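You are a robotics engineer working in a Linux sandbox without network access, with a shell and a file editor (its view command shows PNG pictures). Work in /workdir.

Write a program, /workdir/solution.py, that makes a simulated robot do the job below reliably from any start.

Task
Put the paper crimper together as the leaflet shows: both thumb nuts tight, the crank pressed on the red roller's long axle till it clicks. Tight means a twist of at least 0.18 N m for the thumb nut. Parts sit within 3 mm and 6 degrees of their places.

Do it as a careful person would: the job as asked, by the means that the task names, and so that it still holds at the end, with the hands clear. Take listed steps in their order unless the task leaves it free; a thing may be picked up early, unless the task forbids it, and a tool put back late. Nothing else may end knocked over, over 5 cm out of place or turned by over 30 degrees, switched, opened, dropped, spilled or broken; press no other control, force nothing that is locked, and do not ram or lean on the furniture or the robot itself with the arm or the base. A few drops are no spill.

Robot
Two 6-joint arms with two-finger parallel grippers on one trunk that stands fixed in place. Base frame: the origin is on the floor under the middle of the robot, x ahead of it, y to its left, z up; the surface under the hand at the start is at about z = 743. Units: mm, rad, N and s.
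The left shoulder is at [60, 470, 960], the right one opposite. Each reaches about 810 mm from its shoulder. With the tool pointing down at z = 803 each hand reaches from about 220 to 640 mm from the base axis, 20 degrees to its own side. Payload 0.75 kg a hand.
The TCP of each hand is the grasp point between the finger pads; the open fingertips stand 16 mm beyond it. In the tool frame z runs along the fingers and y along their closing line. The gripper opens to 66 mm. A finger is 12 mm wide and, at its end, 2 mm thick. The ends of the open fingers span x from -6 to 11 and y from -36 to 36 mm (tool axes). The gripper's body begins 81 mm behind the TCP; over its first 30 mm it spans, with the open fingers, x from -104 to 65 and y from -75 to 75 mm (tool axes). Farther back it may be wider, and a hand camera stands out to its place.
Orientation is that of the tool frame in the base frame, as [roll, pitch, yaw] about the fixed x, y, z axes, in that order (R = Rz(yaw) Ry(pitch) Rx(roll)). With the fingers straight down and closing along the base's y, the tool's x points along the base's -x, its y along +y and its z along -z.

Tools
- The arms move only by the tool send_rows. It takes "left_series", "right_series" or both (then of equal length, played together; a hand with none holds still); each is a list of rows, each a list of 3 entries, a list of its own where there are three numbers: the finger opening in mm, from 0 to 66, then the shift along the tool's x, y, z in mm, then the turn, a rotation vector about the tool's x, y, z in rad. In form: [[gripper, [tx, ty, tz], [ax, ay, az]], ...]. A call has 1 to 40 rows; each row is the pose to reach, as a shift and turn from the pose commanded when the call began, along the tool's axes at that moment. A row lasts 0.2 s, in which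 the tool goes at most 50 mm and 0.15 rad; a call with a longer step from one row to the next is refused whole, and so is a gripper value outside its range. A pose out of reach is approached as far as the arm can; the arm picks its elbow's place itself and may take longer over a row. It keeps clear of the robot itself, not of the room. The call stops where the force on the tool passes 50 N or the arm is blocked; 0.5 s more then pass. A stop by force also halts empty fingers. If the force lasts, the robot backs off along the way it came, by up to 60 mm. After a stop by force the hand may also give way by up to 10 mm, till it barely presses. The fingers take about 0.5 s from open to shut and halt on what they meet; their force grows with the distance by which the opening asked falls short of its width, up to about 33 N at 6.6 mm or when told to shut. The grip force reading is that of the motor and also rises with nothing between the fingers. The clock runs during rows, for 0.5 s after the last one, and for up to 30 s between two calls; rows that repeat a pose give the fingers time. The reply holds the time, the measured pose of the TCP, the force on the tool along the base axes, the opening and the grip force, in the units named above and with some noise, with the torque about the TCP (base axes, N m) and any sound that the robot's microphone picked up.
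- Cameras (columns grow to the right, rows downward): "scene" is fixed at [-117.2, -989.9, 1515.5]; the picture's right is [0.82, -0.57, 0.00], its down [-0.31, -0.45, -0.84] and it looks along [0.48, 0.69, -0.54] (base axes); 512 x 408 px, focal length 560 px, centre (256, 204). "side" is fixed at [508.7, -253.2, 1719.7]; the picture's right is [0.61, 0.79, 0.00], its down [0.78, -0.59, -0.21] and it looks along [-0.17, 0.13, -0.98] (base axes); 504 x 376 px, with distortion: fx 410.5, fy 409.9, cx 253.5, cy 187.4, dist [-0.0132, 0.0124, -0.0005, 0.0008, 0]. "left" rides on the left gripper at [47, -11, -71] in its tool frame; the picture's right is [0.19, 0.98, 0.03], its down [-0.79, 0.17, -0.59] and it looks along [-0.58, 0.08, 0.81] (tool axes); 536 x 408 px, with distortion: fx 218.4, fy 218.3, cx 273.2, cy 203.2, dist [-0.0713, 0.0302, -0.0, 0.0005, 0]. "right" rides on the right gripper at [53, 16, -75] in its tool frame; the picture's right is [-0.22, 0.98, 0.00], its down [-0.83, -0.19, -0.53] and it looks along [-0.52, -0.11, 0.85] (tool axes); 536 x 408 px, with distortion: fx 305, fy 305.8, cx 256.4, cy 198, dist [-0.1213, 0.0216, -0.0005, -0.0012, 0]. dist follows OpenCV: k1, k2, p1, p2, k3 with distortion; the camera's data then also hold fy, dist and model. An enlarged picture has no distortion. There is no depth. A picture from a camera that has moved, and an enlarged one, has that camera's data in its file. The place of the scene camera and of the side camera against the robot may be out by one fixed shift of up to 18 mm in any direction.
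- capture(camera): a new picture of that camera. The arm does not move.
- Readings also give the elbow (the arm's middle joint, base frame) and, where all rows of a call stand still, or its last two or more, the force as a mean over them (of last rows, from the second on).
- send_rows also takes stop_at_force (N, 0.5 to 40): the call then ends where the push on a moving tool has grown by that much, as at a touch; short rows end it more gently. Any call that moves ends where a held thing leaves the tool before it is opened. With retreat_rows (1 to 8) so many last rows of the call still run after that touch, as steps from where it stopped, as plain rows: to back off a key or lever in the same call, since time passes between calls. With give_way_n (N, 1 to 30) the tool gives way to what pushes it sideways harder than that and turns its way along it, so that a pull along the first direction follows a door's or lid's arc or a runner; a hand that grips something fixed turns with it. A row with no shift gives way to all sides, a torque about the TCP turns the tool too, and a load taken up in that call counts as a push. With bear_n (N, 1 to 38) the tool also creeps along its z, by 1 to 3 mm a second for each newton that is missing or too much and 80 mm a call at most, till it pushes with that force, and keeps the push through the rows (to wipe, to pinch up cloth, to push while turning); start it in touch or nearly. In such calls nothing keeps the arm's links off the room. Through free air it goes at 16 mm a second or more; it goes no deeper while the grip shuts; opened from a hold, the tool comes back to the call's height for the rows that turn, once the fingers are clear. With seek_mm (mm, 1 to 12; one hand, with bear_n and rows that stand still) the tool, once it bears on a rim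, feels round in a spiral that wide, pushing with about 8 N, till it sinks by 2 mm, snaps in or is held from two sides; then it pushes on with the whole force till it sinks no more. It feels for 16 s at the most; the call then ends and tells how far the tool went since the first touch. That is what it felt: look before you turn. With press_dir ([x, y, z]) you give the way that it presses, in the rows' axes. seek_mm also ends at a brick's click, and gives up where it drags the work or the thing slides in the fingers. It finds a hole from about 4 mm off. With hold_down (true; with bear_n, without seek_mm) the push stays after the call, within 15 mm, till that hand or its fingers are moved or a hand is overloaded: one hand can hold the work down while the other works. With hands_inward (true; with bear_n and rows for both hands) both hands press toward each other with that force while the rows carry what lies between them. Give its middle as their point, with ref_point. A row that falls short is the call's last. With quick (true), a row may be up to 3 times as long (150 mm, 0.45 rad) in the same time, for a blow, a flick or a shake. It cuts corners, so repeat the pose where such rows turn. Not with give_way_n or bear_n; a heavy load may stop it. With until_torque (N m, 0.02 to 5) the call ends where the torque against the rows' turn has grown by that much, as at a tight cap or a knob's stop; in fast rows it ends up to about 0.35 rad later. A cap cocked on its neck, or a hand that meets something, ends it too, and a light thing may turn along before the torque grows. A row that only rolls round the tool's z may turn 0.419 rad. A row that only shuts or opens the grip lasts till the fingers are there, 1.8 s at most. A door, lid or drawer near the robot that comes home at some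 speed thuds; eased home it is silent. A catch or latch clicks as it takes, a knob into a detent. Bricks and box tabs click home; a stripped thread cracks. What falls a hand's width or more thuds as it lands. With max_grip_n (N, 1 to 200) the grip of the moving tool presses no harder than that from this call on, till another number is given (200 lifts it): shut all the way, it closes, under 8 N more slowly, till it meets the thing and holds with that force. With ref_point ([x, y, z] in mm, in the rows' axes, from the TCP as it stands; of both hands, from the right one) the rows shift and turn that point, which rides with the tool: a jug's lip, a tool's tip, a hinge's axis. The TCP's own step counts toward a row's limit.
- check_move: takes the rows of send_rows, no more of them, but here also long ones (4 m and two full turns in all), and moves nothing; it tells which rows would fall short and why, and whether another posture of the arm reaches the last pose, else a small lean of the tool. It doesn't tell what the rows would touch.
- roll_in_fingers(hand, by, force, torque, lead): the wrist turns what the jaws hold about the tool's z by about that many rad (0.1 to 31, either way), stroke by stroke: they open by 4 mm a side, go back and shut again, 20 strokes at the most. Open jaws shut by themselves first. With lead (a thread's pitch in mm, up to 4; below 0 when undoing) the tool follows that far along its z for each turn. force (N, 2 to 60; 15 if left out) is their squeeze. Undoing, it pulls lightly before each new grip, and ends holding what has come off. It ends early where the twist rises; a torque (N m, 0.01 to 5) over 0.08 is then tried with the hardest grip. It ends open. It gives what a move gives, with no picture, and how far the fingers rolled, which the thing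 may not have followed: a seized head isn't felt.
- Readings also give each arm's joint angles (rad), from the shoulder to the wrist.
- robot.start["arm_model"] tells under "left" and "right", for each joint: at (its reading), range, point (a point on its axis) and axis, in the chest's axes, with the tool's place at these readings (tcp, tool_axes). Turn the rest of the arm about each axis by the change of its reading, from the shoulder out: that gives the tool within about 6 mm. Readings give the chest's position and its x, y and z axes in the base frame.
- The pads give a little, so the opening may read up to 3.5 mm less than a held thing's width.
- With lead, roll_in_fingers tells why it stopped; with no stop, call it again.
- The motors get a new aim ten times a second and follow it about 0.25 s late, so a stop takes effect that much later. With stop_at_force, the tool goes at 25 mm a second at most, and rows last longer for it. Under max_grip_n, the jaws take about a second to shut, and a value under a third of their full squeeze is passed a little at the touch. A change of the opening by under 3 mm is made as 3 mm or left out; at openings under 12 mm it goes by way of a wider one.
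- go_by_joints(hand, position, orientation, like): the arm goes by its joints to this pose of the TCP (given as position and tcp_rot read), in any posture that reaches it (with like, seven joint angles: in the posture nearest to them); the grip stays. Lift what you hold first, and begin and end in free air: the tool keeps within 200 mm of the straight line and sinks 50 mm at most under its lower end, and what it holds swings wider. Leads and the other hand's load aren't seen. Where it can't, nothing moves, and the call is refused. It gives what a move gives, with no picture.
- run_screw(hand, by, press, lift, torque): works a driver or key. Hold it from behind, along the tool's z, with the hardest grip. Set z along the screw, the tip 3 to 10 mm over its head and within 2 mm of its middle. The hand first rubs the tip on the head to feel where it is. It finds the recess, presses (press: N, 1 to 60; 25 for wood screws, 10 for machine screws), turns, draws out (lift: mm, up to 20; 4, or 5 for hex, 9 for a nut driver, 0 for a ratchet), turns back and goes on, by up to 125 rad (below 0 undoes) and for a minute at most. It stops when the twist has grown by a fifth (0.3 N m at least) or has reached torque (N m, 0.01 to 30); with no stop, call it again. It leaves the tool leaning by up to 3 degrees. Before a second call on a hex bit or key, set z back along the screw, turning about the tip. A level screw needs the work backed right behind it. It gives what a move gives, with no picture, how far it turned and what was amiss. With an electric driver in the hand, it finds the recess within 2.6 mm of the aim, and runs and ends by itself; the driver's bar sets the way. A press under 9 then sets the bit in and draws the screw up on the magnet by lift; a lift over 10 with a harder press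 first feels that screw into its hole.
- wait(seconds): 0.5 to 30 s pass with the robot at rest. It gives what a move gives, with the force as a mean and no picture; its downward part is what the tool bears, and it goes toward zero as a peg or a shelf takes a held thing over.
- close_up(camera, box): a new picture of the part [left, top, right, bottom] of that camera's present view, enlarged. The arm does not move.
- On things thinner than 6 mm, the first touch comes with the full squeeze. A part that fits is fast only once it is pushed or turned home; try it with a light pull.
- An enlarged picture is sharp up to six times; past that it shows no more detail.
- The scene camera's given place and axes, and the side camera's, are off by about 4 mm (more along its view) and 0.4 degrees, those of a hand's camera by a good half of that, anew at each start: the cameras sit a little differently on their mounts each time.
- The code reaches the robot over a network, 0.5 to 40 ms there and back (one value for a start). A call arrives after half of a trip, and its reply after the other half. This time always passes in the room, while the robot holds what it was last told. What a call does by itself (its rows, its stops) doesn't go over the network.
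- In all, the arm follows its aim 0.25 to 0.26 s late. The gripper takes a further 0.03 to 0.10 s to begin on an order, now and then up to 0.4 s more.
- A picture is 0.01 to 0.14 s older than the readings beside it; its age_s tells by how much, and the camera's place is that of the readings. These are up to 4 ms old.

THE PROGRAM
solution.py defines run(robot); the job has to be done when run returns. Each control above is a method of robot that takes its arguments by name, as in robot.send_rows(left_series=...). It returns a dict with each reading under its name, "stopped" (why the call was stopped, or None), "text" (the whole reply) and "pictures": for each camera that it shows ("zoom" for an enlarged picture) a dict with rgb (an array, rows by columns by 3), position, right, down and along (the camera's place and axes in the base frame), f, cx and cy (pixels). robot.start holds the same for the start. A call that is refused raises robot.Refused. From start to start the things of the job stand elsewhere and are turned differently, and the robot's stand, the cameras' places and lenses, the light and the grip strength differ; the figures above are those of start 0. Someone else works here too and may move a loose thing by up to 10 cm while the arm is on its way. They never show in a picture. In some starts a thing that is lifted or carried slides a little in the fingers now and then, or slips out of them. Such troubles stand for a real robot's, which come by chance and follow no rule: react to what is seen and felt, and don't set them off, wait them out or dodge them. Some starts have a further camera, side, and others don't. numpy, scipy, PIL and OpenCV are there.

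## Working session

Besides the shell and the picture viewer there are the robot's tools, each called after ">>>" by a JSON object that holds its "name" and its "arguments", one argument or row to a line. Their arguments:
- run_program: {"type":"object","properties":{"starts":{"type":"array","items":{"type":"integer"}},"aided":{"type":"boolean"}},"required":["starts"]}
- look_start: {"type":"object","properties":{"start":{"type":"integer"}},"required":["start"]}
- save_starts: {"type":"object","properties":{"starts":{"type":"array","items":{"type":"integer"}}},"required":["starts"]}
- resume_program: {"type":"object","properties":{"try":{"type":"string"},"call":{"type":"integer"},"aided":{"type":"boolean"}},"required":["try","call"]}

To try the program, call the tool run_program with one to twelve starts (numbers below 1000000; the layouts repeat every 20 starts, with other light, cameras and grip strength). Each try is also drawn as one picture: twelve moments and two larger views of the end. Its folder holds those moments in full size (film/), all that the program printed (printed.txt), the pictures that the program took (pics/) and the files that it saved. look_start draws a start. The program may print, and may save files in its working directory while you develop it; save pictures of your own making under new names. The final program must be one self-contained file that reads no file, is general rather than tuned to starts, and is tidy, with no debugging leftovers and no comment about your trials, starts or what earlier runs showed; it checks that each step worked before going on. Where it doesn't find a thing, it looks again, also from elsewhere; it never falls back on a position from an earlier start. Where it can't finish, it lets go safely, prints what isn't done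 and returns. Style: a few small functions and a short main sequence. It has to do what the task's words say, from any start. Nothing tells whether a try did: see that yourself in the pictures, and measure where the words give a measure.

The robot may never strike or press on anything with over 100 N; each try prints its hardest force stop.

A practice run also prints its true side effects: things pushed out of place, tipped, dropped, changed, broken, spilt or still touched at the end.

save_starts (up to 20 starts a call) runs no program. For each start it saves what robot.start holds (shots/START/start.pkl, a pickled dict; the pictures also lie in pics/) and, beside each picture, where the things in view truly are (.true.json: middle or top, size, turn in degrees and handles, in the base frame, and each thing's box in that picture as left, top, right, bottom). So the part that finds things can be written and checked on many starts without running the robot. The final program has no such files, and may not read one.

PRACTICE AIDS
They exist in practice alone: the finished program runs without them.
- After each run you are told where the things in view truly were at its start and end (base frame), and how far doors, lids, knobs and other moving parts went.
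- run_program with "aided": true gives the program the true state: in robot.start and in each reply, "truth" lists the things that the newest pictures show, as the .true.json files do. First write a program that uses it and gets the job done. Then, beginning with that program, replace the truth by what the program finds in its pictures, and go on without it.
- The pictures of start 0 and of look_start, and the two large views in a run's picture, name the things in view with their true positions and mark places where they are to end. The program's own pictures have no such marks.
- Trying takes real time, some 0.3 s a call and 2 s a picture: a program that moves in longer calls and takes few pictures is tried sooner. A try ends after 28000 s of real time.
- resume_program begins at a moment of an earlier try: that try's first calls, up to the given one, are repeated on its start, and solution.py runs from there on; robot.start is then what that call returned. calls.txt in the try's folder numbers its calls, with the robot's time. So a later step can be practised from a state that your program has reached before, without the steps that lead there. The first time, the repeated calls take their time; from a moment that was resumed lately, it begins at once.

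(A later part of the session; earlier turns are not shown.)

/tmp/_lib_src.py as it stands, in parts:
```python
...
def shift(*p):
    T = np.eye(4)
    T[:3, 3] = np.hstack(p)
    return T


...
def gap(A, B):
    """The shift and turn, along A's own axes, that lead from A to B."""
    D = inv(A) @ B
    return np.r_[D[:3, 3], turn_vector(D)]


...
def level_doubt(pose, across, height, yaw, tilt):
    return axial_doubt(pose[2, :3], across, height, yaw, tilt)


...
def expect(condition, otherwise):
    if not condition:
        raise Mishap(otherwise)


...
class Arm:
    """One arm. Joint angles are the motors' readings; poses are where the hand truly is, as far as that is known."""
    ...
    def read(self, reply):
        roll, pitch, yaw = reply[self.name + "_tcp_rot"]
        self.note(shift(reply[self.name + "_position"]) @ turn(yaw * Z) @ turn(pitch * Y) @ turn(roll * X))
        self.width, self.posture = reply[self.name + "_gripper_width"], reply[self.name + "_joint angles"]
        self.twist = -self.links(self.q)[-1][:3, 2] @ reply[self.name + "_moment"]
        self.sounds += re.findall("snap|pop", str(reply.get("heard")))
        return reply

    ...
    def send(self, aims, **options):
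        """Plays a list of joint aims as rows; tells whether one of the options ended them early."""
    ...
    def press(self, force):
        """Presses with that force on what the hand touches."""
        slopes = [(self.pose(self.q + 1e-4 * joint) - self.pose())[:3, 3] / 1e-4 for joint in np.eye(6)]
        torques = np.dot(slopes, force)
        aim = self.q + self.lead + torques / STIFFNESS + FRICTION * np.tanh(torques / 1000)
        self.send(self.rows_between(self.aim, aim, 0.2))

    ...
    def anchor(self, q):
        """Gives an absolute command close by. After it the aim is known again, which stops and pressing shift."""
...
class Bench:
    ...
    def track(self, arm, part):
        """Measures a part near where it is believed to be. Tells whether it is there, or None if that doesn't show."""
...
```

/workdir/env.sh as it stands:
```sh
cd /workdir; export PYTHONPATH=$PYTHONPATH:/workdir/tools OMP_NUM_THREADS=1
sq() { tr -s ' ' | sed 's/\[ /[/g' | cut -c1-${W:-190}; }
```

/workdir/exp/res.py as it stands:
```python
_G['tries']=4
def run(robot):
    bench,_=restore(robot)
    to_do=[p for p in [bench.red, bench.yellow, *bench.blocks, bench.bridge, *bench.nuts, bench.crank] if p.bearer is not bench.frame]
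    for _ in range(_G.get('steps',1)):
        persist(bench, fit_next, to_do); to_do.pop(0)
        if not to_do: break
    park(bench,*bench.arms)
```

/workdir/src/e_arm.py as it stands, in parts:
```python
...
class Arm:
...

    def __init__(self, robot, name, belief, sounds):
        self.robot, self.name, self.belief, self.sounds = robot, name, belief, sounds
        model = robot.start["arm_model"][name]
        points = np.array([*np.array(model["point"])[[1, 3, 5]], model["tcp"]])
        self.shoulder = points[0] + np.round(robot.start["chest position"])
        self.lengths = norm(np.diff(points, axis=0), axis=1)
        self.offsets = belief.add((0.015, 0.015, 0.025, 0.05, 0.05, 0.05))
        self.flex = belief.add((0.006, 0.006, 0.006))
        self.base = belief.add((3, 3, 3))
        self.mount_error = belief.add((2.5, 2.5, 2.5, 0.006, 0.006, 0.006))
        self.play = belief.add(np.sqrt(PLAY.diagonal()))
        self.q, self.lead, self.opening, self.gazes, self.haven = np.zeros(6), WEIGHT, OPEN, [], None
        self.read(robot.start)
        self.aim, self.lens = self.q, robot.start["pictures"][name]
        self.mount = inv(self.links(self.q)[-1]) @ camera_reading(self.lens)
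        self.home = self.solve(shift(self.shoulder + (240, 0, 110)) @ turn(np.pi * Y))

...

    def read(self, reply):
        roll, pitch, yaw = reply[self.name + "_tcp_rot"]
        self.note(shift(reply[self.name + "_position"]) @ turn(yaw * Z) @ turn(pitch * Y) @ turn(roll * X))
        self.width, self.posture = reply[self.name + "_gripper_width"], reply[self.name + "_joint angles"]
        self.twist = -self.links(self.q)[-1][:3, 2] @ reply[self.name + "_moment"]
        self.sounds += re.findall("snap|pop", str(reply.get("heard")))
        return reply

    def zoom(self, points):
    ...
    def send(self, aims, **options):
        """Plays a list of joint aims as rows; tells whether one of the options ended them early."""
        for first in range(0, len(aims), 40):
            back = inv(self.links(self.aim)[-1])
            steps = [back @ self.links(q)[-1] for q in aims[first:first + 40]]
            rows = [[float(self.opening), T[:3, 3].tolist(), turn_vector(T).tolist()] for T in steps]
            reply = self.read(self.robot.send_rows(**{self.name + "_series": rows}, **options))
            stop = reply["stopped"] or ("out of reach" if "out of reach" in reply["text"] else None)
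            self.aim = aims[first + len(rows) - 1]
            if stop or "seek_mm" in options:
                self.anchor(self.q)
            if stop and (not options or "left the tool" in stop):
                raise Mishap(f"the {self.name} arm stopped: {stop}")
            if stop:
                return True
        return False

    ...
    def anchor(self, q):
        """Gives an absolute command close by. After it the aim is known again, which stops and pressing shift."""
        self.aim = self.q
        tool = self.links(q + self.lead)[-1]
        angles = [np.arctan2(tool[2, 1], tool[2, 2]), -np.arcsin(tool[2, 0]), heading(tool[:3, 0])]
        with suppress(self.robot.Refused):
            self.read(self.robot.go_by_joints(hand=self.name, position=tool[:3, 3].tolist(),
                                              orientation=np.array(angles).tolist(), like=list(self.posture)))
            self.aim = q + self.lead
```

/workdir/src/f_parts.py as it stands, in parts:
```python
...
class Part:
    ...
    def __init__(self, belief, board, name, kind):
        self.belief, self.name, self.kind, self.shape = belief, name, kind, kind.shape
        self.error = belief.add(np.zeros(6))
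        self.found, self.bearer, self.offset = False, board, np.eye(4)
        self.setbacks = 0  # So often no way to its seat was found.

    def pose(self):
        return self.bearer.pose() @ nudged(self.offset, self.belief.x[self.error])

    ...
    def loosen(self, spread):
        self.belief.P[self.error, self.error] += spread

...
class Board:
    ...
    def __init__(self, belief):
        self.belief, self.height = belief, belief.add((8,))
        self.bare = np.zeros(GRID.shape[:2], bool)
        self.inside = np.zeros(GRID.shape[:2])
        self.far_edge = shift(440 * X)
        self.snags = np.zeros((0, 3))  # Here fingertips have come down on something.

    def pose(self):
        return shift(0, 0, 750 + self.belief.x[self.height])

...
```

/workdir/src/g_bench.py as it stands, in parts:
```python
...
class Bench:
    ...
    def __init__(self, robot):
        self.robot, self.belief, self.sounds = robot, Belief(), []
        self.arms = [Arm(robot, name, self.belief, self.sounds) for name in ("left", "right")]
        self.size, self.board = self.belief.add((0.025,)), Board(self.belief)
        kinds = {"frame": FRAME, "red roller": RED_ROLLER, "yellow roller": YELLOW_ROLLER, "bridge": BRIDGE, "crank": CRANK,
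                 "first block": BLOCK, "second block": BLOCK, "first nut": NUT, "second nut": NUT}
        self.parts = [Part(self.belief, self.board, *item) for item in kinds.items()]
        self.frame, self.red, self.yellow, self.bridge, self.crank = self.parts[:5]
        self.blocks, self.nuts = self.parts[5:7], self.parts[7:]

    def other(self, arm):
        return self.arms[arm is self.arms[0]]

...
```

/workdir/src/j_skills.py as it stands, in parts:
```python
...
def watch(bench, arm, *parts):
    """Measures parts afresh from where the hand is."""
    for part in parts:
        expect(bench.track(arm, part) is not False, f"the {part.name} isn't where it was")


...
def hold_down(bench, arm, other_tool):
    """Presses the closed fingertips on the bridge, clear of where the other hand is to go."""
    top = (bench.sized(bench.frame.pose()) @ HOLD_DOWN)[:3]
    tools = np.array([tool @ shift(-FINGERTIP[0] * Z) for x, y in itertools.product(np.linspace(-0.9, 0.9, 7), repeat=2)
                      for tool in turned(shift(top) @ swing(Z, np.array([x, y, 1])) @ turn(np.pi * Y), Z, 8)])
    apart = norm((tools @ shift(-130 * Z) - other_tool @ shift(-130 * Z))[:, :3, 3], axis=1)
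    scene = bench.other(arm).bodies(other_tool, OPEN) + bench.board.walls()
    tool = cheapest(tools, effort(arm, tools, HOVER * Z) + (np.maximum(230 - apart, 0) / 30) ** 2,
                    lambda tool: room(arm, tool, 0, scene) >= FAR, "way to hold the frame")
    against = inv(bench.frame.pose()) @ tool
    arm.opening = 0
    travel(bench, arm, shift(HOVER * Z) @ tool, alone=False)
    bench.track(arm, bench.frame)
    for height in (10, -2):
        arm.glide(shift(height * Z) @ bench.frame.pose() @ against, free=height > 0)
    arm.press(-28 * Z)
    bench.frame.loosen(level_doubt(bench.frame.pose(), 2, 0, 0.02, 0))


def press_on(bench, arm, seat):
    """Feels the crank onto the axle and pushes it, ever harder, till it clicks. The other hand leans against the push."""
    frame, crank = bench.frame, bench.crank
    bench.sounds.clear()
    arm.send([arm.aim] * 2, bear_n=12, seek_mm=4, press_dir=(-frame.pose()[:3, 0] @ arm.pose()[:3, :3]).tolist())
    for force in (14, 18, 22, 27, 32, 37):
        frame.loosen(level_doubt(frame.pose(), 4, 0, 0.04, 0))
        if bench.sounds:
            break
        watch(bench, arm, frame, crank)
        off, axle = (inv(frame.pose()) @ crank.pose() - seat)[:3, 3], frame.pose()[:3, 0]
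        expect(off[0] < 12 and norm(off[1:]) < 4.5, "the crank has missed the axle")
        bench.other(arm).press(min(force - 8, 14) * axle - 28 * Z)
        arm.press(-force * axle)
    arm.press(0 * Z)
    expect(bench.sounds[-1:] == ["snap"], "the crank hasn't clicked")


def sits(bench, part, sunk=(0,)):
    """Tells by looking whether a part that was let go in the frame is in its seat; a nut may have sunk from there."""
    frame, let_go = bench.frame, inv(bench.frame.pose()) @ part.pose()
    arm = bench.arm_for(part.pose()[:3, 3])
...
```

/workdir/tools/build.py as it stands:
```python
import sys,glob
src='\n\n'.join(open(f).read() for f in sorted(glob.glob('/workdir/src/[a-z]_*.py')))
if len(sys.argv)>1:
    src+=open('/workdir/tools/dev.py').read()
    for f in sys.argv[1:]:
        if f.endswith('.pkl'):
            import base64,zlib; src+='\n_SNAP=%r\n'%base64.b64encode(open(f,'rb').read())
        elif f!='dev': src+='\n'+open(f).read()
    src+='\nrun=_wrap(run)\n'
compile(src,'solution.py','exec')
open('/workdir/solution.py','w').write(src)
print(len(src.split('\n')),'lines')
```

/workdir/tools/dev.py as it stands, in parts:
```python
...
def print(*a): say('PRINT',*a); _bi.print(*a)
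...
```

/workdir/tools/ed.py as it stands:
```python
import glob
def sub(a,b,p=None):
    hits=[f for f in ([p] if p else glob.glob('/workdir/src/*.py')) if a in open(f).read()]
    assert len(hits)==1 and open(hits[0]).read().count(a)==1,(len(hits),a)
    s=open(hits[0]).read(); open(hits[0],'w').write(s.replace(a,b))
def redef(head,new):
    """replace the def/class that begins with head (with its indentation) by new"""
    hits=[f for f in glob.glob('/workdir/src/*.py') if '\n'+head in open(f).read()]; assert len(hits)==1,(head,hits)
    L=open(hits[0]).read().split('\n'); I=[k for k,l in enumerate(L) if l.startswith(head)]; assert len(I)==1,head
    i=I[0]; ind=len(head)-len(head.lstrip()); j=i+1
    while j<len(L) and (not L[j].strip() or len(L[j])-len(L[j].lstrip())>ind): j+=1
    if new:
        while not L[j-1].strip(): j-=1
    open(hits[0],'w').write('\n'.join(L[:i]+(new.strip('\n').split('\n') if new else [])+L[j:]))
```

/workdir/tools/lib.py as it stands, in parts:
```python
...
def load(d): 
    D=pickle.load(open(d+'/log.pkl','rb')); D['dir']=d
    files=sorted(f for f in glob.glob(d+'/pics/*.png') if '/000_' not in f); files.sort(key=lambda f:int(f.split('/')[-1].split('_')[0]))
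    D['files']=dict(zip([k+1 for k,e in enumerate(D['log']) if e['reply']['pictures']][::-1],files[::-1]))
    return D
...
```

```bash
. /workdir/env.sh; cd /workdir; W=120 tools/lg 027 171 36 62; echo ...; W=120 tools/lg 027 171 96 112
```

```text
[36] glide [0.3 -0.4 -0.3 -0.2 0. -0.] [-5. 7. 0.]
[37] glide [-0.1 1.7 -0.3 0. 0.1 -0.2] [-6. 11. 4.]
[38] TEXT the left tool went since the first touch: [5.5, -9.5, -1.0]|stopped in row 2 (left hand): it sank and bears ag
[39] anchor [-0.3 -0.1 0.1 -0. 0.1 -0.] [-3. 3. -1.]
[40] saw frame met 0.77 shown 0.26 chi 3 off [-5.3 -1.8 -0.3 -0.1 -0.1 -0.8]
[41] saw crank met 0.80 shown 0.19 chi 1 off [1. -0.4 0.9 -6.7 17.2 1.3]
[42] press [-7. 7.2 0.9 0.3 -0.1 0.8] [2. 2. 1.]
[44] MISSED None frame by left ['0.19/0.12', '0.36/0.13', '0.69/0.06']
[45] MISSED None crank by left ['0.00/0.00', '0.00/0.00']
[45] PRINT Trouble: the crank has missed the axle
[46] anchor [0.1 0.1 -0.4 -0.3 0.1 -0.2] [0. 1. -3.]
[47] grip 15.4
[48] glide [-0.6 -2.1 -0.8 -0.2 0.1 -0.] [6. -6. -4.]
[49] anchor [-0.1 0.1 0. 0.1 0.1 0.] [1. 0. -1.]
[50] grip 0.0
[51] glide [-0.9 -0.3 -0. 0. -0.1 0.1] [-1. 0. -4.]
[57] saw frame met 0.70 shown 0.62 chi 15 off [-9.4 7.4 -0.1 -0.3 0.1 5.3]
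[58] rate frame [78 0]
[62] saw crank met 0.71 shown 0.19 chi 4 off [0.2 0.1 -0.8 -6.7 0.1 2.5]
...
[96] glide [1.6 0.4 0.1 -0.1 -0.1 -0.1] [2. 1. 3.]
[97] glide [1.1 -0. 4.7 0.1 -0.2 -0.1] [0. -3. 15.]
[98] press [-0.2 -0.3 0. 0.2 0.1 -0.1] [4. 5. 24.]
[99] saw frame met 0.68 shown 0.25 chi 3 off [-0.5 -0.8 0.3 -0.3 -0.1 0.3]
[100] saw crank met 0.68 shown 0.19 chi 1 off [-0.7 -0.9 2.3 0.4 -0.4 -0.2]
[101] glide [0. 0.6 -0.9 0.3 -0.1 0.] [-5. 7. 0.]
[102] glide [-0.5 0.7 -0.5 0.2 0.4 -0.1] [-4. 6. 2.]
[103] glide [0.3 -0.4 0.1 -0.1 0. -0.1] [-4. 6. 0.]
[104] glide [-0.5 0.5 -0.3 -0.2 -0.1 -0.] [-6. 7. 1.]
[105] TEXT the left tool went since the first touch: [7.8, -7.7, 0.0]|heard: snap|stopped in row 2 (left hand): it sank 
[106] anchor [0.1 0. -0. 0. 0. 0.] [-3. 4. -0.]
[109] glide [-0.6 0.3 -1.8 0.2 0.4 -0.2] [4. -6. -4.]
[110] glide [0.1 -1.2 0.1 -0.1 0.3 -0.2] [6. -8. -5.]
[111] glide [0.7 -0.6 0.1 -0.1 -0.1 0.1] [6. -8. -3.]
[112] anchor [5.5 -7.1 0.2 -0.3 -0.1 -0.8] [1. -4. 5.]
```

```bash
. /workdir/env.sh; cd /workdir; cat > exp/t36.py <<'E'
import pickle,numpy as np
np.set_printoptions(precision=1,suppress=True)
for d in ('027_start171','023_start166'):
    L=pickle.load(open(f'/workdir/runs/{d}/log.pkl','rb'))['log']; prev=None
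    R=[(i+1,e) for i,e in enumerate(L) if 'left_position' in e['reply']]
    for k,(i,e) in enumerate(R):
        if e['reply'].get('stopped'):
            o='left' if 'right_series' in e['args'] else 'right'
            print(d,i,o,*[f"{np.array(x['reply'][o+'_position'])} Fz {x['reply'][o+'_force'][2]:.0f}" for _,x in R[k-1:k+2]])
E
python exp/t36.py
```

```text
027_start171 38 right [ 362.3 -118.9  872.2] Fz 26 [ 364.9 -123.   872.6] Fz 3 [ 364.9 -123.1  872.6] Fz 3
027_start171 105 right [ 363.5 -133.   872.2] Fz 24 [ 369.  -140.3  872.4] Fz 5 [ 369.  -140.3  872.4] Fz 4
023_start166 452 left [ 300.   469.5 1071.2] Fz -1 [ 300.1  469.5 1071.1] Fz 0 [ 300.   469.5 1071.1] Fz 1
023_start166 586 left [ 300.1  470.1 1072.2] Fz -0 [ 300.1  470.1 1072.2] Fz 0 [ 300.1  470.1 1072.2] Fz 0
023_start166 620 left [ 300.1  470.1 1072.2] Fz 1 [ 300.1  470.1 1072.2] Fz 0 [ 300.1  470.1 1072.2] Fz 1
023_start166 707 right [ 377.1 -107.6  892.8] Fz 24 [ 378.2 -108.8  892.9] Fz 1 [ 378.2 -108.8  892.9] Fz 2
```

```bash
. /workdir/env.sh; cd /workdir; cat > /tmp/e.py <<'E'
import sys; sys.path+=['/workdir/tools']
from ed import *
sub('''    def __init__(self, robot, name, belief, sounds):
        self.robot, self.name, self.belief, self.sounds = robot, name, belief, sounds
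''','''    def __init__(self, bench, name):
        robot, belief = bench.robot, bench.belief
        self.bench, self.robot, self.belief, self.name = bench, robot, belief, name
''')
sub("Arm(robot, name, self.belief, self.sounds)","Arm(self, name)")
sub('''        self.sounds += re.findall("snap|pop", str(reply.get("heard")))
        return reply
''','')
sub('''            reply = self.read(self.robot.send_rows(**{self.name + "_series": rows}, **options))
''','''            reply = self.bench.read(self.robot.send_rows(**{self.name + "_series": rows}, **options))
''')
sub('''            if stop or "seek_mm" in options:
                self.anchor(self.q)
''','''            if stop or "seek_mm" in options:
                for arm in self, self.bench.other(self):
                    arm.anchor(arm.q)
''')
sub('''            self.read(self.robot.go_by_joints(hand=self.name, position=tool[:3, 3].tolist(),
                                              orientation''','''            self.bench.read(self.robot.go_by_joints(hand=self.name, position=tool[:3, 3].tolist(),
                                                    orientation''')
sub("After it the aim is known again, which stops and pressing shift.","After it the aim is known again, which any arm's stop shifts.")
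sub('''    def other(self, arm):''','''    def read(self, reply):
        for arm in self.arms:
            arm.read(reply)
        self.sounds += re.findall("snap|pop", str(reply.get("heard")))
        return reply

    def other(self, arm):''')
redef('def press_on(','''
def press_on(bench, arm, seat):
    """Feels the crank onto the axle and pushes it, ever harder, till it clicks. The other hand leans against the push."""
    frame, crank, first = bench.frame, bench.crank, 12
    bench.sounds.clear()
    for force in (first, 16, 20, 24, 28, 33, 38):
        axle, off = frame.pose()[:3, 0], gap(frame.pose() @ seat, crank.pose())
        bench.other(arm).press(min(force - 5, 14) * axle - 30 * Z)
        if force == first:
            arm.send([arm.aim] * 2, bear_n=force, seek_mm=4, press_dir=(-axle @ arm.pose()[:3, :3]).tolist())
        else:
            expect(off[0] < 12 and norm(off[1:3]) < 4.5 and norm(off[4:]) < 0.22, "the crank has missed the axle")
            arm.press(-force * axle)
        frame.loosen(level_doubt(frame.pose(), 4, 0, 0.04, 0))
        bench.track(arm, frame)
        if bench.sounds:
            break
        watch(bench, arm, crank)
    arm.press(0 * Z)
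    expect(bench.sounds[-1:] == ["snap"], "the crank hasn't clicked")
''')
sub('''    arm.press(-28 * Z)
    bench.frame.loosen''','''    arm.press(7 * bench.frame.pose()[:3, 0] - 30 * Z)
    bench.frame.loosen''')
E
python /tmp/e.py; python tools/build.py exp/res.py runs/023_start163/snap_at_crank.pkl
```

```text
1871 lines
```

>>> {"name": "resume_program", "arguments": {
  "try": "023_start163",
  "call": 763
}}

```text
start 163: the program ran to its end; ended at 1214 s after 59 calls; force stops 0; side effects: none; picture: runs/028_start163/film.png
truly, at the start (base frame, mm): crimper frame middle [362.0, 81.0, 804.0], turned 104.0 degrees; red fluted roller middle [303.0, 250.0, 755.0], turned 21.0 degrees; yellow fluted roller middle [383.0, 280.0, 755.0], turned 14.0 degrees; bearing block middle [516.0, -163.0, 752.0], turned 123.0 degrees; bearing block middle [454.0, -239.0, 752.0], turned -59.0 degrees; top bridge middle [593.0, -142.0, 752.0], turned 91.0 degrees; thumb nut middle [369.0, -182.0, 747.0], turned 125.0 degrees; thumb nut middle [490.0, -243.0, 747.0], turned 105.0 degrees; hand crank middle [487.0, 311.0, 749.0], turned -148.0 degrees; purple project board middle [440.0, 62.0, 740.0], turned -75.0 degrees; blue cloth middle [719.0, -815.0, 733.0], its own corners [[477.0, -668.0, 733.0], [573.0, -1057.0, 733.0], [961.0, -961.0, 733.0], [866.0, -573.0, 733.0]], 100% lying open
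truly, at the end (base frame, mm): crimper frame middle [361.0, 74.0, 804.0], turned 105.0 degrees; red fluted roller middle [359.0, 83.0, 791.0], turned 15.0 degrees; yellow fluted roller middle [361.0, 74.0, 819.0], turned 15.0 degrees; bearing block middle [345.0, 134.0, 835.0], turned -74.0 degrees; bearing block middle [378.0, 14.0, 835.0], turned -75.0 degrees; top bridge middle [362.0, 74.0, 851.0], turned 105.0 degrees; thumb nut middle [334.0, 131.0, 862.0], turned -177.0 degrees; thumb nut middle [388.0, 18.0, 862.0], turned -150.0 degrees; hand crank middle [321.0, 162.0, 796.0], turned -165.0 degrees
```

```bash
. /workdir/env.sh; cd /workdir; W=120 tools/lg 028 163 26 59 | grep -v rate
```

```text
[26] saw frame met 0.85 shown 0.30 chi 2 off [-0.6 0.2 0.2 0.2 0.1 0.]
[27] glide [-0.4 -0.1 -5.8 -0.5 0.4 -0.1] [0. 1. 3.]
[28] glide [-0. 0.4 4.3 0.4 -0.3 0.2] [5. 7. 4.]
[29] press [0.3 -1. -0.1 0. -0.2 -0.1] [3. -3. 28.]
[30] saw frame met 0.74 shown 0.23 chi 5 off [-0.2 -0.5 0.1 -0.3 0.1 0.2]
[31] saw crank met 0.79 shown 0.21 chi 0 off [-0.5 -0.1 2.1 -1.3 -0.3 0.7]
[32] glide [0.6 -1. 1.1 -0.3 0.4 0.1] [0. 1. -4.]
[33] glide [0.4 -1. -0.1 -0.1 0.3 0.2] [-4. 4. 1.]
[34] glide [0.7 0.7 0.1 -0. 0. -0.] [-5. 4. 1.]
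[35] glide [0.1 0.7 -0.8 0.2 -0.1 -0.4] [-5. 4. 2.]
[36] press [0. -0. -0.1 -0. -0. -0.] [9. 4. 31.]
[37] TEXT the left tool went since the first touch: [0.4, -0.9, 0.1]|heard: snap|stopped in row 2 (left hand): it sank a
[38] anchor [-0. -0. -0. 0.1 -0.1 -0.1] [3. -1. -1.]
[39] anchor [-0. 0.1 -0.1 -0. 0. -0.1] [-0. -2. 3.]
[40] saw frame met 0.78 shown 0.18 chi 2 off [0.1 0.5 0.8 -0.4 0. -0.5]
[43] glide [-0.5 -0.6 1.7 0. -0.2 -0.2] [4. -3. -5.]
[44] glide [1.2 0.2 1. -0.2 -0.2 -0.4] [5. -5. -4.]
[45] glide [-0.6 -1.5 -0.1 0.1 -0.3 0.1] [0. -1. -5.]
[46] anchor [0. 0. 0. 0. 0. 0.] [-1. -1. 3.]
[47] grip 0.0
[48] glide [2.8 -1.4 -6.2 -0.5 -0. -0.] [1. 2. -4.]
[54] saw crank met 0.76 shown 1.00 chi 0 off [-0.3 -0.7 -0.2 -0. 0.2 0.1]
[55] saw frame met 0.79 shown 0.56 chi 6 off [-0.2 -1.2 -0.5 -0.3 0.1 0.4]
 24 26 22 26 25 24]
[57] saw crank met 0.77 shown 1.00 chi 0 off [-0.4 -0.2 -0. 0.1 0.4 -0.2]
[57] SITS crank True let go at [-1. -0.6 -0.5 -0.1 0.2 -0.2] seen [-0.3 -0.2 0.1 0. 0.3 -0.2]
[59] cpu 13.02
```

```bash
. /workdir/env.sh; cd /workdir; python tools/build.py dev
```

```text
1860 lines
```

>>> {"name": "run_program", "arguments": {
  "starts": [180,182,184,185,187,189,190,198,188,196]
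}}

```text
start 180: the program ran to its end; ended at 1547 s after 982 calls; force stops 0; side effects: none; picture: runs/029_start180/film.png
truly, at the start (base frame, mm): crimper frame middle [386.0, -377.0, 817.0], turned 109.0 degrees; red fluted roller middle [386.0, 82.0, 767.0], turned 1.0 degrees; yellow fluted roller middle [473.0, 81.0, 766.0], turned 46.0 degrees; bearing block middle [556.0, -370.0, 764.0], turned -26.0 degrees; bearing block middle [438.0, -292.0, 764.0], turned -23.0 degrees; top bridge middle [503.0, -364.0, 764.0], turned 80.0 degrees; thumb nut middle [517.0, -86.0, 759.0], turned -68.0 degrees; thumb nut middle [536.0, -208.0, 759.0], turned 166.0 degrees; hand crank middle [559.0, 76.0, 761.0], turned 37.0 degrees; purple project board middle [446.0, -148.0, 751.0], turned -97.0 degrees; crimper leaflet middle [745.0, -142.0, 876.0], turned -99.0 degrees
truly, at the end (base frame, mm): crimper frame middle [391.0, -122.0, 817.0], turned 115.0 degrees; red fluted roller middle [386.0, -114.0, 804.0], turned 25.0 degrees; yellow fluted roller middle [390.0, -122.0, 833.0], turned -155.0 degrees; bearing block middle [364.0, -65.0, 848.0], turned -65.0 degrees; bearing block middle [417.0, -180.0, 848.0], turned -65.0 degrees; top bridge middle [391.0, -122.0, 865.0], turned 115.0 degrees; thumb nut middle [428.0, -175.0, 876.0], turned -37.0 degrees; thumb nut middle [354.0, -70.0, 876.0], turned -103.0 degrees; hand crank middle [337.0, -39.0, 794.0], turned -155.0 degrees
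Trouble: the crank has missed the axle
Trouble: the fingers don't get round the crank
Trouble: the left arm stopped: stopped in row 2 (left hand): the arm was blocked (hand on something outside); the commanded pose is now the measured one

start 182: the program ran to its end; ended at 1115 s after 713 calls; force stops 0; side effects: none; picture: runs/029_start182/film.png
truly, at the start (base frame, mm): crimper frame middle [368.0, -196.0, 812.0], turned 56.0 degrees; red fluted roller middle [379.0, 205.0, 761.0], turned -3.0 degrees; yellow fluted roller middle [467.0, 199.0, 761.0], turned 33.0 degrees; bearing block middle [541.0, -27.0, 758.0], turned -132.0 degrees; bearing block middle [237.0, -268.0, 758.0], turned 114.0 degrees; top bridge middle [471.0, -264.0, 758.0], turned 91.0 degrees; thumb nut middle [300.0, 47.0, 753.0], turned -45.0 degrees; thumb nut middle [260.0, -153.0, 753.0], turned -111.0 degrees; hand crank middle [537.0, 182.0, 755.0], turned 141.0 degrees; purple project board middle [427.0, -32.0, 745.0], turned -100.0 degrees; crimper leaflet middle [743.0, -67.0, 870.0], turned -94.0 degrees
truly, at the end (base frame, mm): crimper frame middle [322.0, -75.0, 812.0], turned 101.0 degrees; red fluted roller middle [321.0, -65.0, 799.0], turned 11.0 degrees; yellow fluted roller middle [323.0, -75.0, 828.0], turned -169.0 degrees; bearing block middle [310.0, -12.0, 844.0], turned -79.0 degrees; bearing block middle [335.0, -138.0, 844.0], turned 101.0 degrees; top bridge middle [322.0, -76.0, 861.0], turned 101.0 degrees; thumb nut middle [298.0, -14.0, 871.0], turned -153.0 degrees; thumb nut middle [347.0, -136.0, 871.0], turned 16.0 degrees; hand crank middle [302.0, 23.0, 782.0], turned -168.0 degrees

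start 184: the program ran to its end; ended at 1641 s after 1031 calls; force stops 0; side effects: none; picture: runs/029_start184/film.png
truly, at the start (base frame, mm): crimper frame middle [424.0, 5.0, 805.0], turned -133.0 degrees; red fluted roller middle [356.0, 230.0, 755.0], turned 7.0 degrees; yellow fluted roller middle [442.0, 241.0, 755.0], turned 0.0 degrees; bearing block middle [461.0, -88.0, 753.0], turned 12.0 degrees; bearing block middle [561.0, -2.0, 753.0], turned 61.0 degrees; top bridge middle [544.0, -208.0, 752.0], turned -89.0 degrees; thumb nut middle [445.0, -293.0, 747.0], turned -79.0 degrees; thumb nut middle [406.0, -294.0, 747.0], turned -144.0 degrees; hand crank middle [555.0, 225.0, 749.0], turned 24.0 degrees; purple project board middle [445.0, 11.0, 740.0], turned -89.0 degrees; crimper leaflet middle [763.0, 71.0, 865.0], turned -77.0 degrees
truly, at the end (base frame, mm): crimper frame middle [348.0, -16.0, 805.0], turned 107.0 degrees; red fluted roller middle [345.0, -8.0, 792.0], turned 16.0 degrees; yellow fluted roller middle [348.0, -17.0, 821.0], turned -163.0 degrees; bearing block middle [366.0, -77.0, 836.0], turned -73.0 degrees; bearing block middle [330.0, 44.0, 836.0], turned 107.0 degrees; top bridge middle [349.0, -16.0, 853.0], turned -73.0 degrees; thumb nut middle [319.0, 41.0, 864.0], turned -70.0 degrees; thumb nut middle [377.0, -73.0, 864.0], turned -46.0 degrees; hand crank middle [305.0, 72.0, 791.0], turned -164.0 degrees
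Trouble: the second block isn't where it was
Trouble: the second block doesn't go in
Trouble: the fingers don't get round the second block
Trouble: the fingers don't get round the second block

start 185: the program ran to its end; ended at 1356 s after 836 calls; force stops 0; side effects: none; picture: runs/029_start185/film.png
truly, at the start (base frame, mm): crimper frame middle [449.0, -101.0, 811.0], turned 59.0 degrees; red fluted roller middle [456.0, 128.0, 761.0], turned -8.0 degrees; yellow fluted roller middle [541.0, 116.0, 761.0], turned 36.0 degrees; bearing block middle [331.0, 30.0, 748.0], turned -122.0 degrees; bearing block middle [453.0, -399.0, 759.0], turned -36.0 degrees; top bridge middle [526.0, -337.0, 759.0], turned -104.0 degrees; thumb nut middle [326.0, -360.0, 754.0], turned -70.0 degrees; thumb nut middle [465.0, -337.0, 754.0], turned 172.0 degrees; hand crank middle [626.0, 106.0, 756.0], turned 92.0 degrees; purple project board middle [487.0, -104.0, 747.0], turned -104.0 degrees
truly, at the end (base frame, mm): crimper frame middle [405.0, -62.0, 811.0], turned 100.0 degrees; red fluted roller middle [403.0, -53.0, 798.0], turned 10.0 degrees; yellow fluted roller middle [405.0, -62.0, 826.0], turned -170.0 degrees; bearing block middle [394.0, -1.0, 842.0], turned 100.0 degrees; bearing block middle [416.0, -123.0, 842.0], turned -80.0 degrees; top bridge middle [405.0, -62.0, 858.0], turned -80.0 degrees; thumb nut middle [383.0, -3.0, 868.0], turned -173.0 degrees; thumb nut middle [427.0, -122.0, 868.0], turned 130.0 degrees; hand crank middle [392.0, 33.0, 782.0], turned 10.0 degrees
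Trouble: not found: crank

start 187: the program ran to its end; ended at 1028 s after 684 calls; force stops 0; side effects: none; picture: runs/029_start187/film.png
truly, at the start (base frame, mm): crimper frame middle [525.0, 29.0, 820.0], turned 91.0 degrees; red fluted roller middle [338.0, 153.0, 770.0], turned 20.0 degrees; yellow fluted roller middle [418.0, 184.0, 770.0], turned 14.0 degrees; bearing block middle [449.0, -179.0, 768.0], turned -170.0 degrees; bearing block middle [522.0, -150.0, 768.0], turned -101.0 degrees; top bridge middle [595.0, -228.0, 767.0], turned 109.0 degrees; thumb nut middle [590.0, -108.0, 763.0], turned -47.0 degrees; thumb nut middle [366.0, -192.0, 763.0], turned -155.0 degrees; hand crank middle [523.0, 211.0, 765.0], turned -128.0 degrees; purple project board middle [475.0, -35.0, 756.0], turned -75.0 degrees
truly, at the end (base frame, mm): crimper frame middle [386.0, -30.0, 820.0], turned 122.0 degrees; red fluted roller middle [382.0, -23.0, 807.0], turned 32.0 degrees; yellow fluted roller middle [387.0, -30.0, 835.0], turned -148.0 degrees; bearing block middle [419.0, -83.0, 850.0], turned -58.0 degrees; bearing block middle [354.0, 22.0, 850.0], turned -58.0 degrees; top bridge middle [387.0, -29.0, 867.0], turned 122.0 degrees; thumb nut middle [344.0, 17.0, 877.0], turned -76.0 degrees; thumb nut middle [429.0, -77.0, 877.0], turned 163.0 degrees; hand crank middle [338.0, 52.0, 791.0], turned 32.0 degrees

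start 189: the program ran to its end; ended at 1131 s after 746 calls; force stops 0; side effects: none; picture: runs/029_start189/film.png
truly, at the start (base frame, mm): crimper frame middle [453.0, -51.0, 815.0], turned -12.0 degrees; red fluted roller middle [377.0, 222.0, 765.0], turned 19.0 degrees; yellow fluted roller middle [292.0, 202.0, 765.0], turned 22.0 degrees; bearing block middle [349.0, -300.0, 762.0], turned 73.0 degrees; bearing block middle [477.0, -177.0, 762.0], turned -39.0 degrees; top bridge middle [528.0, -214.0, 762.0], turned -83.0 degrees; thumb nut middle [294.0, -115.0, 757.0], turned 127.0 degrees; thumb nut middle [346.0, -213.0, 757.0], turned -124.0 degrees; hand crank middle [470.0, 252.0, 759.0], turned 70.0 degrees; purple project board middle [405.0, -7.0, 750.0], turned -83.0 degrees
truly, at the end (base frame, mm): crimper frame middle [371.0, -33.0, 815.0], turned 113.0 degrees; red fluted roller middle [368.0, -25.0, 802.0], turned 23.0 degrees; yellow fluted roller middle [371.0, -33.0, 831.0], turned 23.0 degrees; bearing block middle [396.0, -91.0, 846.0], turned 113.0 degrees; bearing block middle [347.0, 26.0, 846.0], turned -67.0 degrees; top bridge middle [372.0, -33.0, 863.0], turned -67.0 degrees; thumb nut middle [407.0, -87.0, 874.0], turned 30.0 degrees; thumb nut middle [336.0, 21.0, 873.0], turned -167.0 degrees; hand crank middle [319.0, 51.0, 806.0], turned -157.0 degrees

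start 190: the program ran to its end; ended at 1626 s after 1051 calls; force stops 0; side effects: none; picture: runs/029_start190/film.png
truly, at the start (base frame, mm): crimper frame middle [532.0, -105.0, 805.0], turned -34.0 degrees; red fluted roller middle [433.0, 169.0, 755.0], turned -1.0 degrees; yellow fluted roller middle [520.0, 167.0, 755.0], turned -7.0 degrees; bearing block middle [482.0, -375.0, 753.0], turned 144.0 degrees; bearing block middle [370.0, -83.0, 753.0], turned -168.0 degrees; top bridge middle [539.0, -284.0, 749.0], turned 16.0 degrees; thumb nut middle [571.0, -29.0, 747.0], turned -48.0 degrees; thumb nut middle [320.0, -367.0, 747.0], turned 112.0 degrees; hand crank middle [628.0, 154.0, 749.0], turned -134.0 degrees; purple project board middle [490.0, -62.0, 740.0], turned -97.0 degrees
truly, at the end (base frame, mm): crimper frame middle [421.0, -216.0, 805.0], turned 135.0 degrees; red fluted roller middle [414.0, -209.0, 793.0], turned 45.0 degrees; yellow fluted roller middle [421.0, -216.0, 821.0], turned -135.0 degrees; bearing block middle [376.0, -171.0, 837.0], turned 135.0 degrees; bearing block middle [465.0, -261.0, 837.0], turned -45.0 degrees; top bridge middle [421.0, -216.0, 854.0], turned 135.0 degrees; thumb nut middle [474.0, -253.0, 864.0], turned 36.0 degrees; thumb nut middle [368.0, -179.0, 864.0], turned 173.0 degrees; hand crank middle [350.0, -148.0, 777.0], turned -135.0 degrees
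Trouble: the first nut isn't where it was
Trouble: the fingers don't get round the crank
Trouble: the crank isn't where it was
Trouble: the fingers don't get round the crank
Trouble: the fingers don't get round the crank
Trouble: the fingers don't get round the crank

start 198: the program ran to its end; ended at 1118 s after 648 calls; force stops 0; side effects: none; picture: runs/029_start198/film.png
truly, at the start (base frame, mm): crimper frame middle [464.0, -39.0, 821.0], turned -88.0 degrees; red fluted roller middle [437.0, 198.0, 769.0], turned -6.0 degrees; yellow fluted roller middle [527.0, 190.0, 769.0], turned -62.0 degrees; bearing block middle [610.0, 15.0, 766.0], turned -79.0 degrees; bearing block middle [565.0, -14.0, 766.0], turned 61.0 degrees; top bridge middle [525.0, -298.0, 766.0], turned -83.0 degrees; thumb nut middle [321.0, -115.0, 761.0], turned 122.0 degrees; thumb nut middle [375.0, -24.0, 761.0], turned -30.0 degrees; hand crank middle [623.0, 183.0, 763.0], turned 125.0 degrees; purple project board middle [479.0, -45.0, 753.0], turned -102.0 degrees
truly, at the end (base frame, mm): crimper frame middle [400.0, -214.0, 821.0], turned 119.0 degrees; red fluted roller middle [395.0, -206.0, 808.0], turned 29.0 degrees; yellow fluted roller middle [400.0, -214.0, 837.0], turned -151.0 degrees; bearing block middle [625.0, -2.0, 766.0], turned -80.0 degrees; bearing block middle [580.0, -30.0, 766.0], turned 60.0 degrees; top bridge middle [534.0, -312.0, 766.0], turned -84.0 degrees; thumb nut middle [329.0, -129.0, 761.0], turned 111.0 degrees; thumb nut middle [376.0, -45.0, 761.0], turned -53.0 degrees; hand crank middle [641.0, 166.0, 763.0], turned 124.0 degrees
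Trouble: no hand can take the part to its seat
Trouble: no hand can take the part to its seat
Trouble: no hand can take the part to its seat
Trouble: no hand can take the part to its seat
Trouble: no hand can take the part to its seat
Trouble: no hand can take the part to its seat
Not fitted: first block, second block, bridge, first nut, second nut, crank

start 188: the program ran to its end; ended at 1235 s after 806 calls; force stops 0; side effects: none; picture: runs/029_start188/film.png
truly, at the start (base frame, mm): crimper frame middle [414.0, -206.0, 815.0], turned 65.0 degrees; red fluted roller middle [367.0, 272.0, 763.0], turned 8.0 degrees; yellow fluted roller middle [456.0, 279.0, 763.0], turned 0.0 degrees; bearing block middle [589.0, -196.0, 761.0], turned -179.0 degrees; bearing block middle [506.0, -51.0, 761.0], turned 132.0 degrees; top bridge middle [533.0, -165.0, 760.0], turned 84.0 degrees; thumb nut middle [379.0, 16.0, 756.0], turned 57.0 degrees; thumb nut middle [302.0, -151.0, 756.0], turned -99.0 degrees; hand crank middle [537.0, 262.0, 757.0], turned 109.0 degrees; purple project board middle [448.0, 43.0, 748.0], turned -92.0 degrees
truly, at the end (base frame, mm): crimper frame middle [361.0, -104.0, 815.0], turned 118.0 degrees; red fluted roller middle [356.0, -96.0, 802.0], turned 28.0 degrees; yellow fluted roller middle [361.0, -104.0, 831.0], turned -152.0 degrees; bearing block middle [331.0, -47.0, 847.0], turned 118.0 degrees; bearing block middle [391.0, -161.0, 847.0], turned 118.0 degrees; top bridge middle [360.0, -105.0, 864.0], turned 118.0 degrees; thumb nut middle [320.0, -52.0, 875.0], turned -157.0 degrees; thumb nut middle [402.0, -156.0, 875.0], turned 45.0 degrees; hand crank middle [303.0, -21.0,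 790.0], turned -152.0 degrees
Trouble: the fingers don't get round the crank

start 196: the program ran to its end; ended at 1457 s after 985 calls; force stops 0; side effects: none; picture: runs/029_start196/film.png
truly, at the start (base frame, mm): crimper frame middle [317.0, -143.0, 805.0], turned -155.0 degrees; red fluted roller middle [287.0, 31.0, 757.0], turned -10.0 degrees; yellow fluted roller middle [370.0, 19.0, 757.0], turned -66.0 degrees; bearing block middle [425.0, -484.0, 743.0], turned 60.0 degrees; bearing block middle [248.0, -292.0, 754.0], turned -1.0 degrees; top bridge middle [343.0, -410.0, 754.0], turned -89.0 degrees; thumb nut middle [429.0, -277.0, 749.0], turned 175.0 degrees; thumb nut middle [417.0, -392.0, 749.0], turned -142.0 degrees; hand crank middle [448.0, -18.0, 751.0], turned 10.0 degrees; purple project board middle [315.0, -196.0, 742.0], turned -105.0 degrees; crimper leaflet middle [624.0, -206.0, 867.0], turned -106.0 degrees
truly, at the end (base frame, mm): crimper frame middle [279.0, -107.0, 805.0], turned -107.0 degrees; red fluted roller middle [277.0, -116.0, 793.0], turned 163.0 degrees; yellow fluted roller middle [279.0, -107.0, 820.0], turned -17.0 degrees; bearing block middle [297.0, -49.0, 835.0], turned 73.0 degrees; bearing block middle [261.0, -166.0, 835.0], turned 73.0 degrees; top bridge middle [279.0, -107.0, 852.0], turned -107.0 degrees; thumb nut middle [272.0, -169.0, 862.0], turned 176.0 degrees; thumb nut middle [286.0, -45.0, 862.0], turned -171.0 degrees; hand crank middle [266.0, -202.0, 788.0], turned -17.0 degrees; purple project board middle [314.0, -196.0, 742.0], turned -105.0 degrees
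Trouble: no hand can take the part to its seat
Trouble: the right arm stopped: stopped in row 1 (right hand): the held thing left the tool; the commanded pose is now the measured one
```

```bash
. /workdir/env.sh; cd /workdir; tools/ev 029 198 | cut -c1-120; echo; tools/ev 029 190 | tail -22 | cut -c1-120; echo; tools/ev 029 180 | tail -12| cut -c1-120
```

```text
[89] SLIDE [470 -31] -88 to [400 -212] 120 19
[106] SLID [457 -34] -119
[111] SLIDE [458 -33] -111 to [400 62] -15 9
[132] SLID [430 45] -45
[139] SLIDE [432 41] -53 to [400 -212] 120 20
[153] SLID [438 36] -70
[160] SLIDE [436 37] -65 to [400 -212] 120 24
[180] SLID [509 -17] -75
[189] SLIDE [508 -13] -72 to [400 -212] 120 16
[208] SLID [492 -45] -44
[213] SLIDE [492 -45] -47 to [400 -212] 120 13
[228] SLID [482 -69] -15
[233] SLIDE [483 -69] -21 to [400 -212] 120 11
[258] SLID [401 -214] 120
[267] MISSED False red roller by left ['0.12/0.94', '0.13/0.99', '0.26/0.95']
[274] PLAN red roller left [458.3 199.5 768.8] lean [-11.6 2.4] [-10.3 -5.9] place [425 25]
[298] PLAN red roller right [423.7 24 768.8] lean [-5.2 -14.3] [9.9 22.8] seat [403 -211]
[351] MISSED False yellow roller by left ['0.13/1.00', '0.14/1.00', '0.22/1.00']
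[354] PLAN yellow roller left [545.4 182.4 768.9] lean [-9 -4.1] [-4.9 8.6] place [425 25]
[375] PLAN yellow roller right [424.5 23.3 769] lean [-5.1 -14.4] [-9.9 0] seat [403 -210]
[423] MISSED False first block by right ['0.11/1.00', '0.15/1.00', '0.17/1.00']
[426] MISSED False first block by right ['0.13/1.00', '0.13/1.00', '0.18/1.00']
[429] MISSED False first block by right ['0.03/1.00', '0.12/1.00', '0.07/1.00']
[432] MISSED False first block by right ['0.11/1.00', '0.10/1.00', '0.09/1.00']
[461] PRINT Trouble: no hand can take the part to its seat
[496] PRINT Trouble: no hand can take the part to its seat
[531] PRINT Trouble: no hand can take the part to its seat
[566] PRINT Trouble: no hand can take the part to its seat
[601] PRINT Trouble: no hand can take the part to its seat
[636] PRINT Trouble: no hand can take the part to its seat
[636] PRINT Not fitted: first block, second block, bridge, first nut, second nut, crank

[561] PRINT Trouble: the first nut isn't where it was
[570] MISSED False frame by right ['0.09/0.54', '0.10/0.57', '0.12/0.63']
[625] PLAN second nut right [324.3 -366.4 749.2] lean [0 -0] [0 0] seat [378 -179]
[805] PLAN crank left [655.6 154.7 751] lean [-20.5 19.9] [28.5 -12.8] seat [368 -156]
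[817] PRINT Trouble: the fingers don't get round the crank
[831] MISSED False crank by left ['0.10/1.00', '0.12/1.00', '0.25/1.00']
[834] PLAN crank left [642.4 165.2 751.1] lean [-20.4 19.9] [28.5 -12.8] seat [368 -156]
[867] TEXT left hand out of reach, approached as far as the arm can: row 2 (row 2: joint 2 at its end (1 is at the shoul
[871] MISSED False crank by left ['0.13/0.77', '0.13/0.84', '0.21/0.85']
[871] PRINT Trouble: the crank isn't where it was
[888] MISSED False crank by left ['0.11/0.90', '0.14/0.92', '0.10/0.78']
[902] PLAN crank left [432.4 -36.8 751.1] lean [-12.2 25.8] [28.5 -12.8] seat [368 -156]
[916] PRINT Trouble: the fingers don't get round the crank
[932] PLAN crank left [426.2 -28.4 751.1] lean [-10.8 26.4] [28.5 -12.8] seat [369 -157]
[946] PRINT Trouble: the fingers don't get round the crank
[961] MISSED False crank by right ['0.10/1.00', '0.10/1.00', '0.13/1.00']
[964] PLAN crank left [410.3 -9.4 751.2] lean [-10.4 26.6] [28.5 -12.8] seat [368 -157]
[978] PRINT Trouble: the fingers don't get round the crank
[991] MISSED False crank by right ['0.12/1.00', '0.15/1.00', '0.27/1.00']
[996] PLAN crank left [399.1 2 751.2] lean [-9.7 26.8] [28.5 -12.8] seat [368 -156]
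[1029] TEXT left hand out of reach, approached as far as the arm can: row 2 (row 2: joint 2 at its end (1 is at the shou
[1046] MISSED False crank by right ['0.31/1.00', '0.31/1.00', '0.18/0.82']

[742] PRINT Trouble: the crank has missed the axle
[771] PLAN crank left [425.6 188.1 760.8] lean [16.7 -10] [19.5 -0] seat [338 -27]
[783] PRINT Trouble: the fingers don't get round the crank
[800] PLAN crank left [426.6 189.8 760.6] lean [9.8 -21.8] [19.5 0] seat [338 -27]
[832] TEXT : [0.2, -1.1, 0.4]
[858] TEXT  2 (left hand): the arm was blocked (hand on something outside)*
[860] PRINT Trouble: the left arm stopped:  2 (left hand): the arm was blocked (hand on something outside); the commande
[884] SLIDE [338 -115] 88 to [375 -112] 120 3
[906] SLID [383 -114] 118
[918] PLAN crank left [385.9 201.1 760.6] lean [11.8 -15.5] [19.5 -13.9] seat [345 -39]
[955] TEXT : [13.0, -7.3, 1.4]|heard: snap| 2 (left hand): it sank and bears again, or is held from two sides*
[958] MISSED False frame by left ['0.22/0.18', '0.33/0.19', '0.26/0.16']
```

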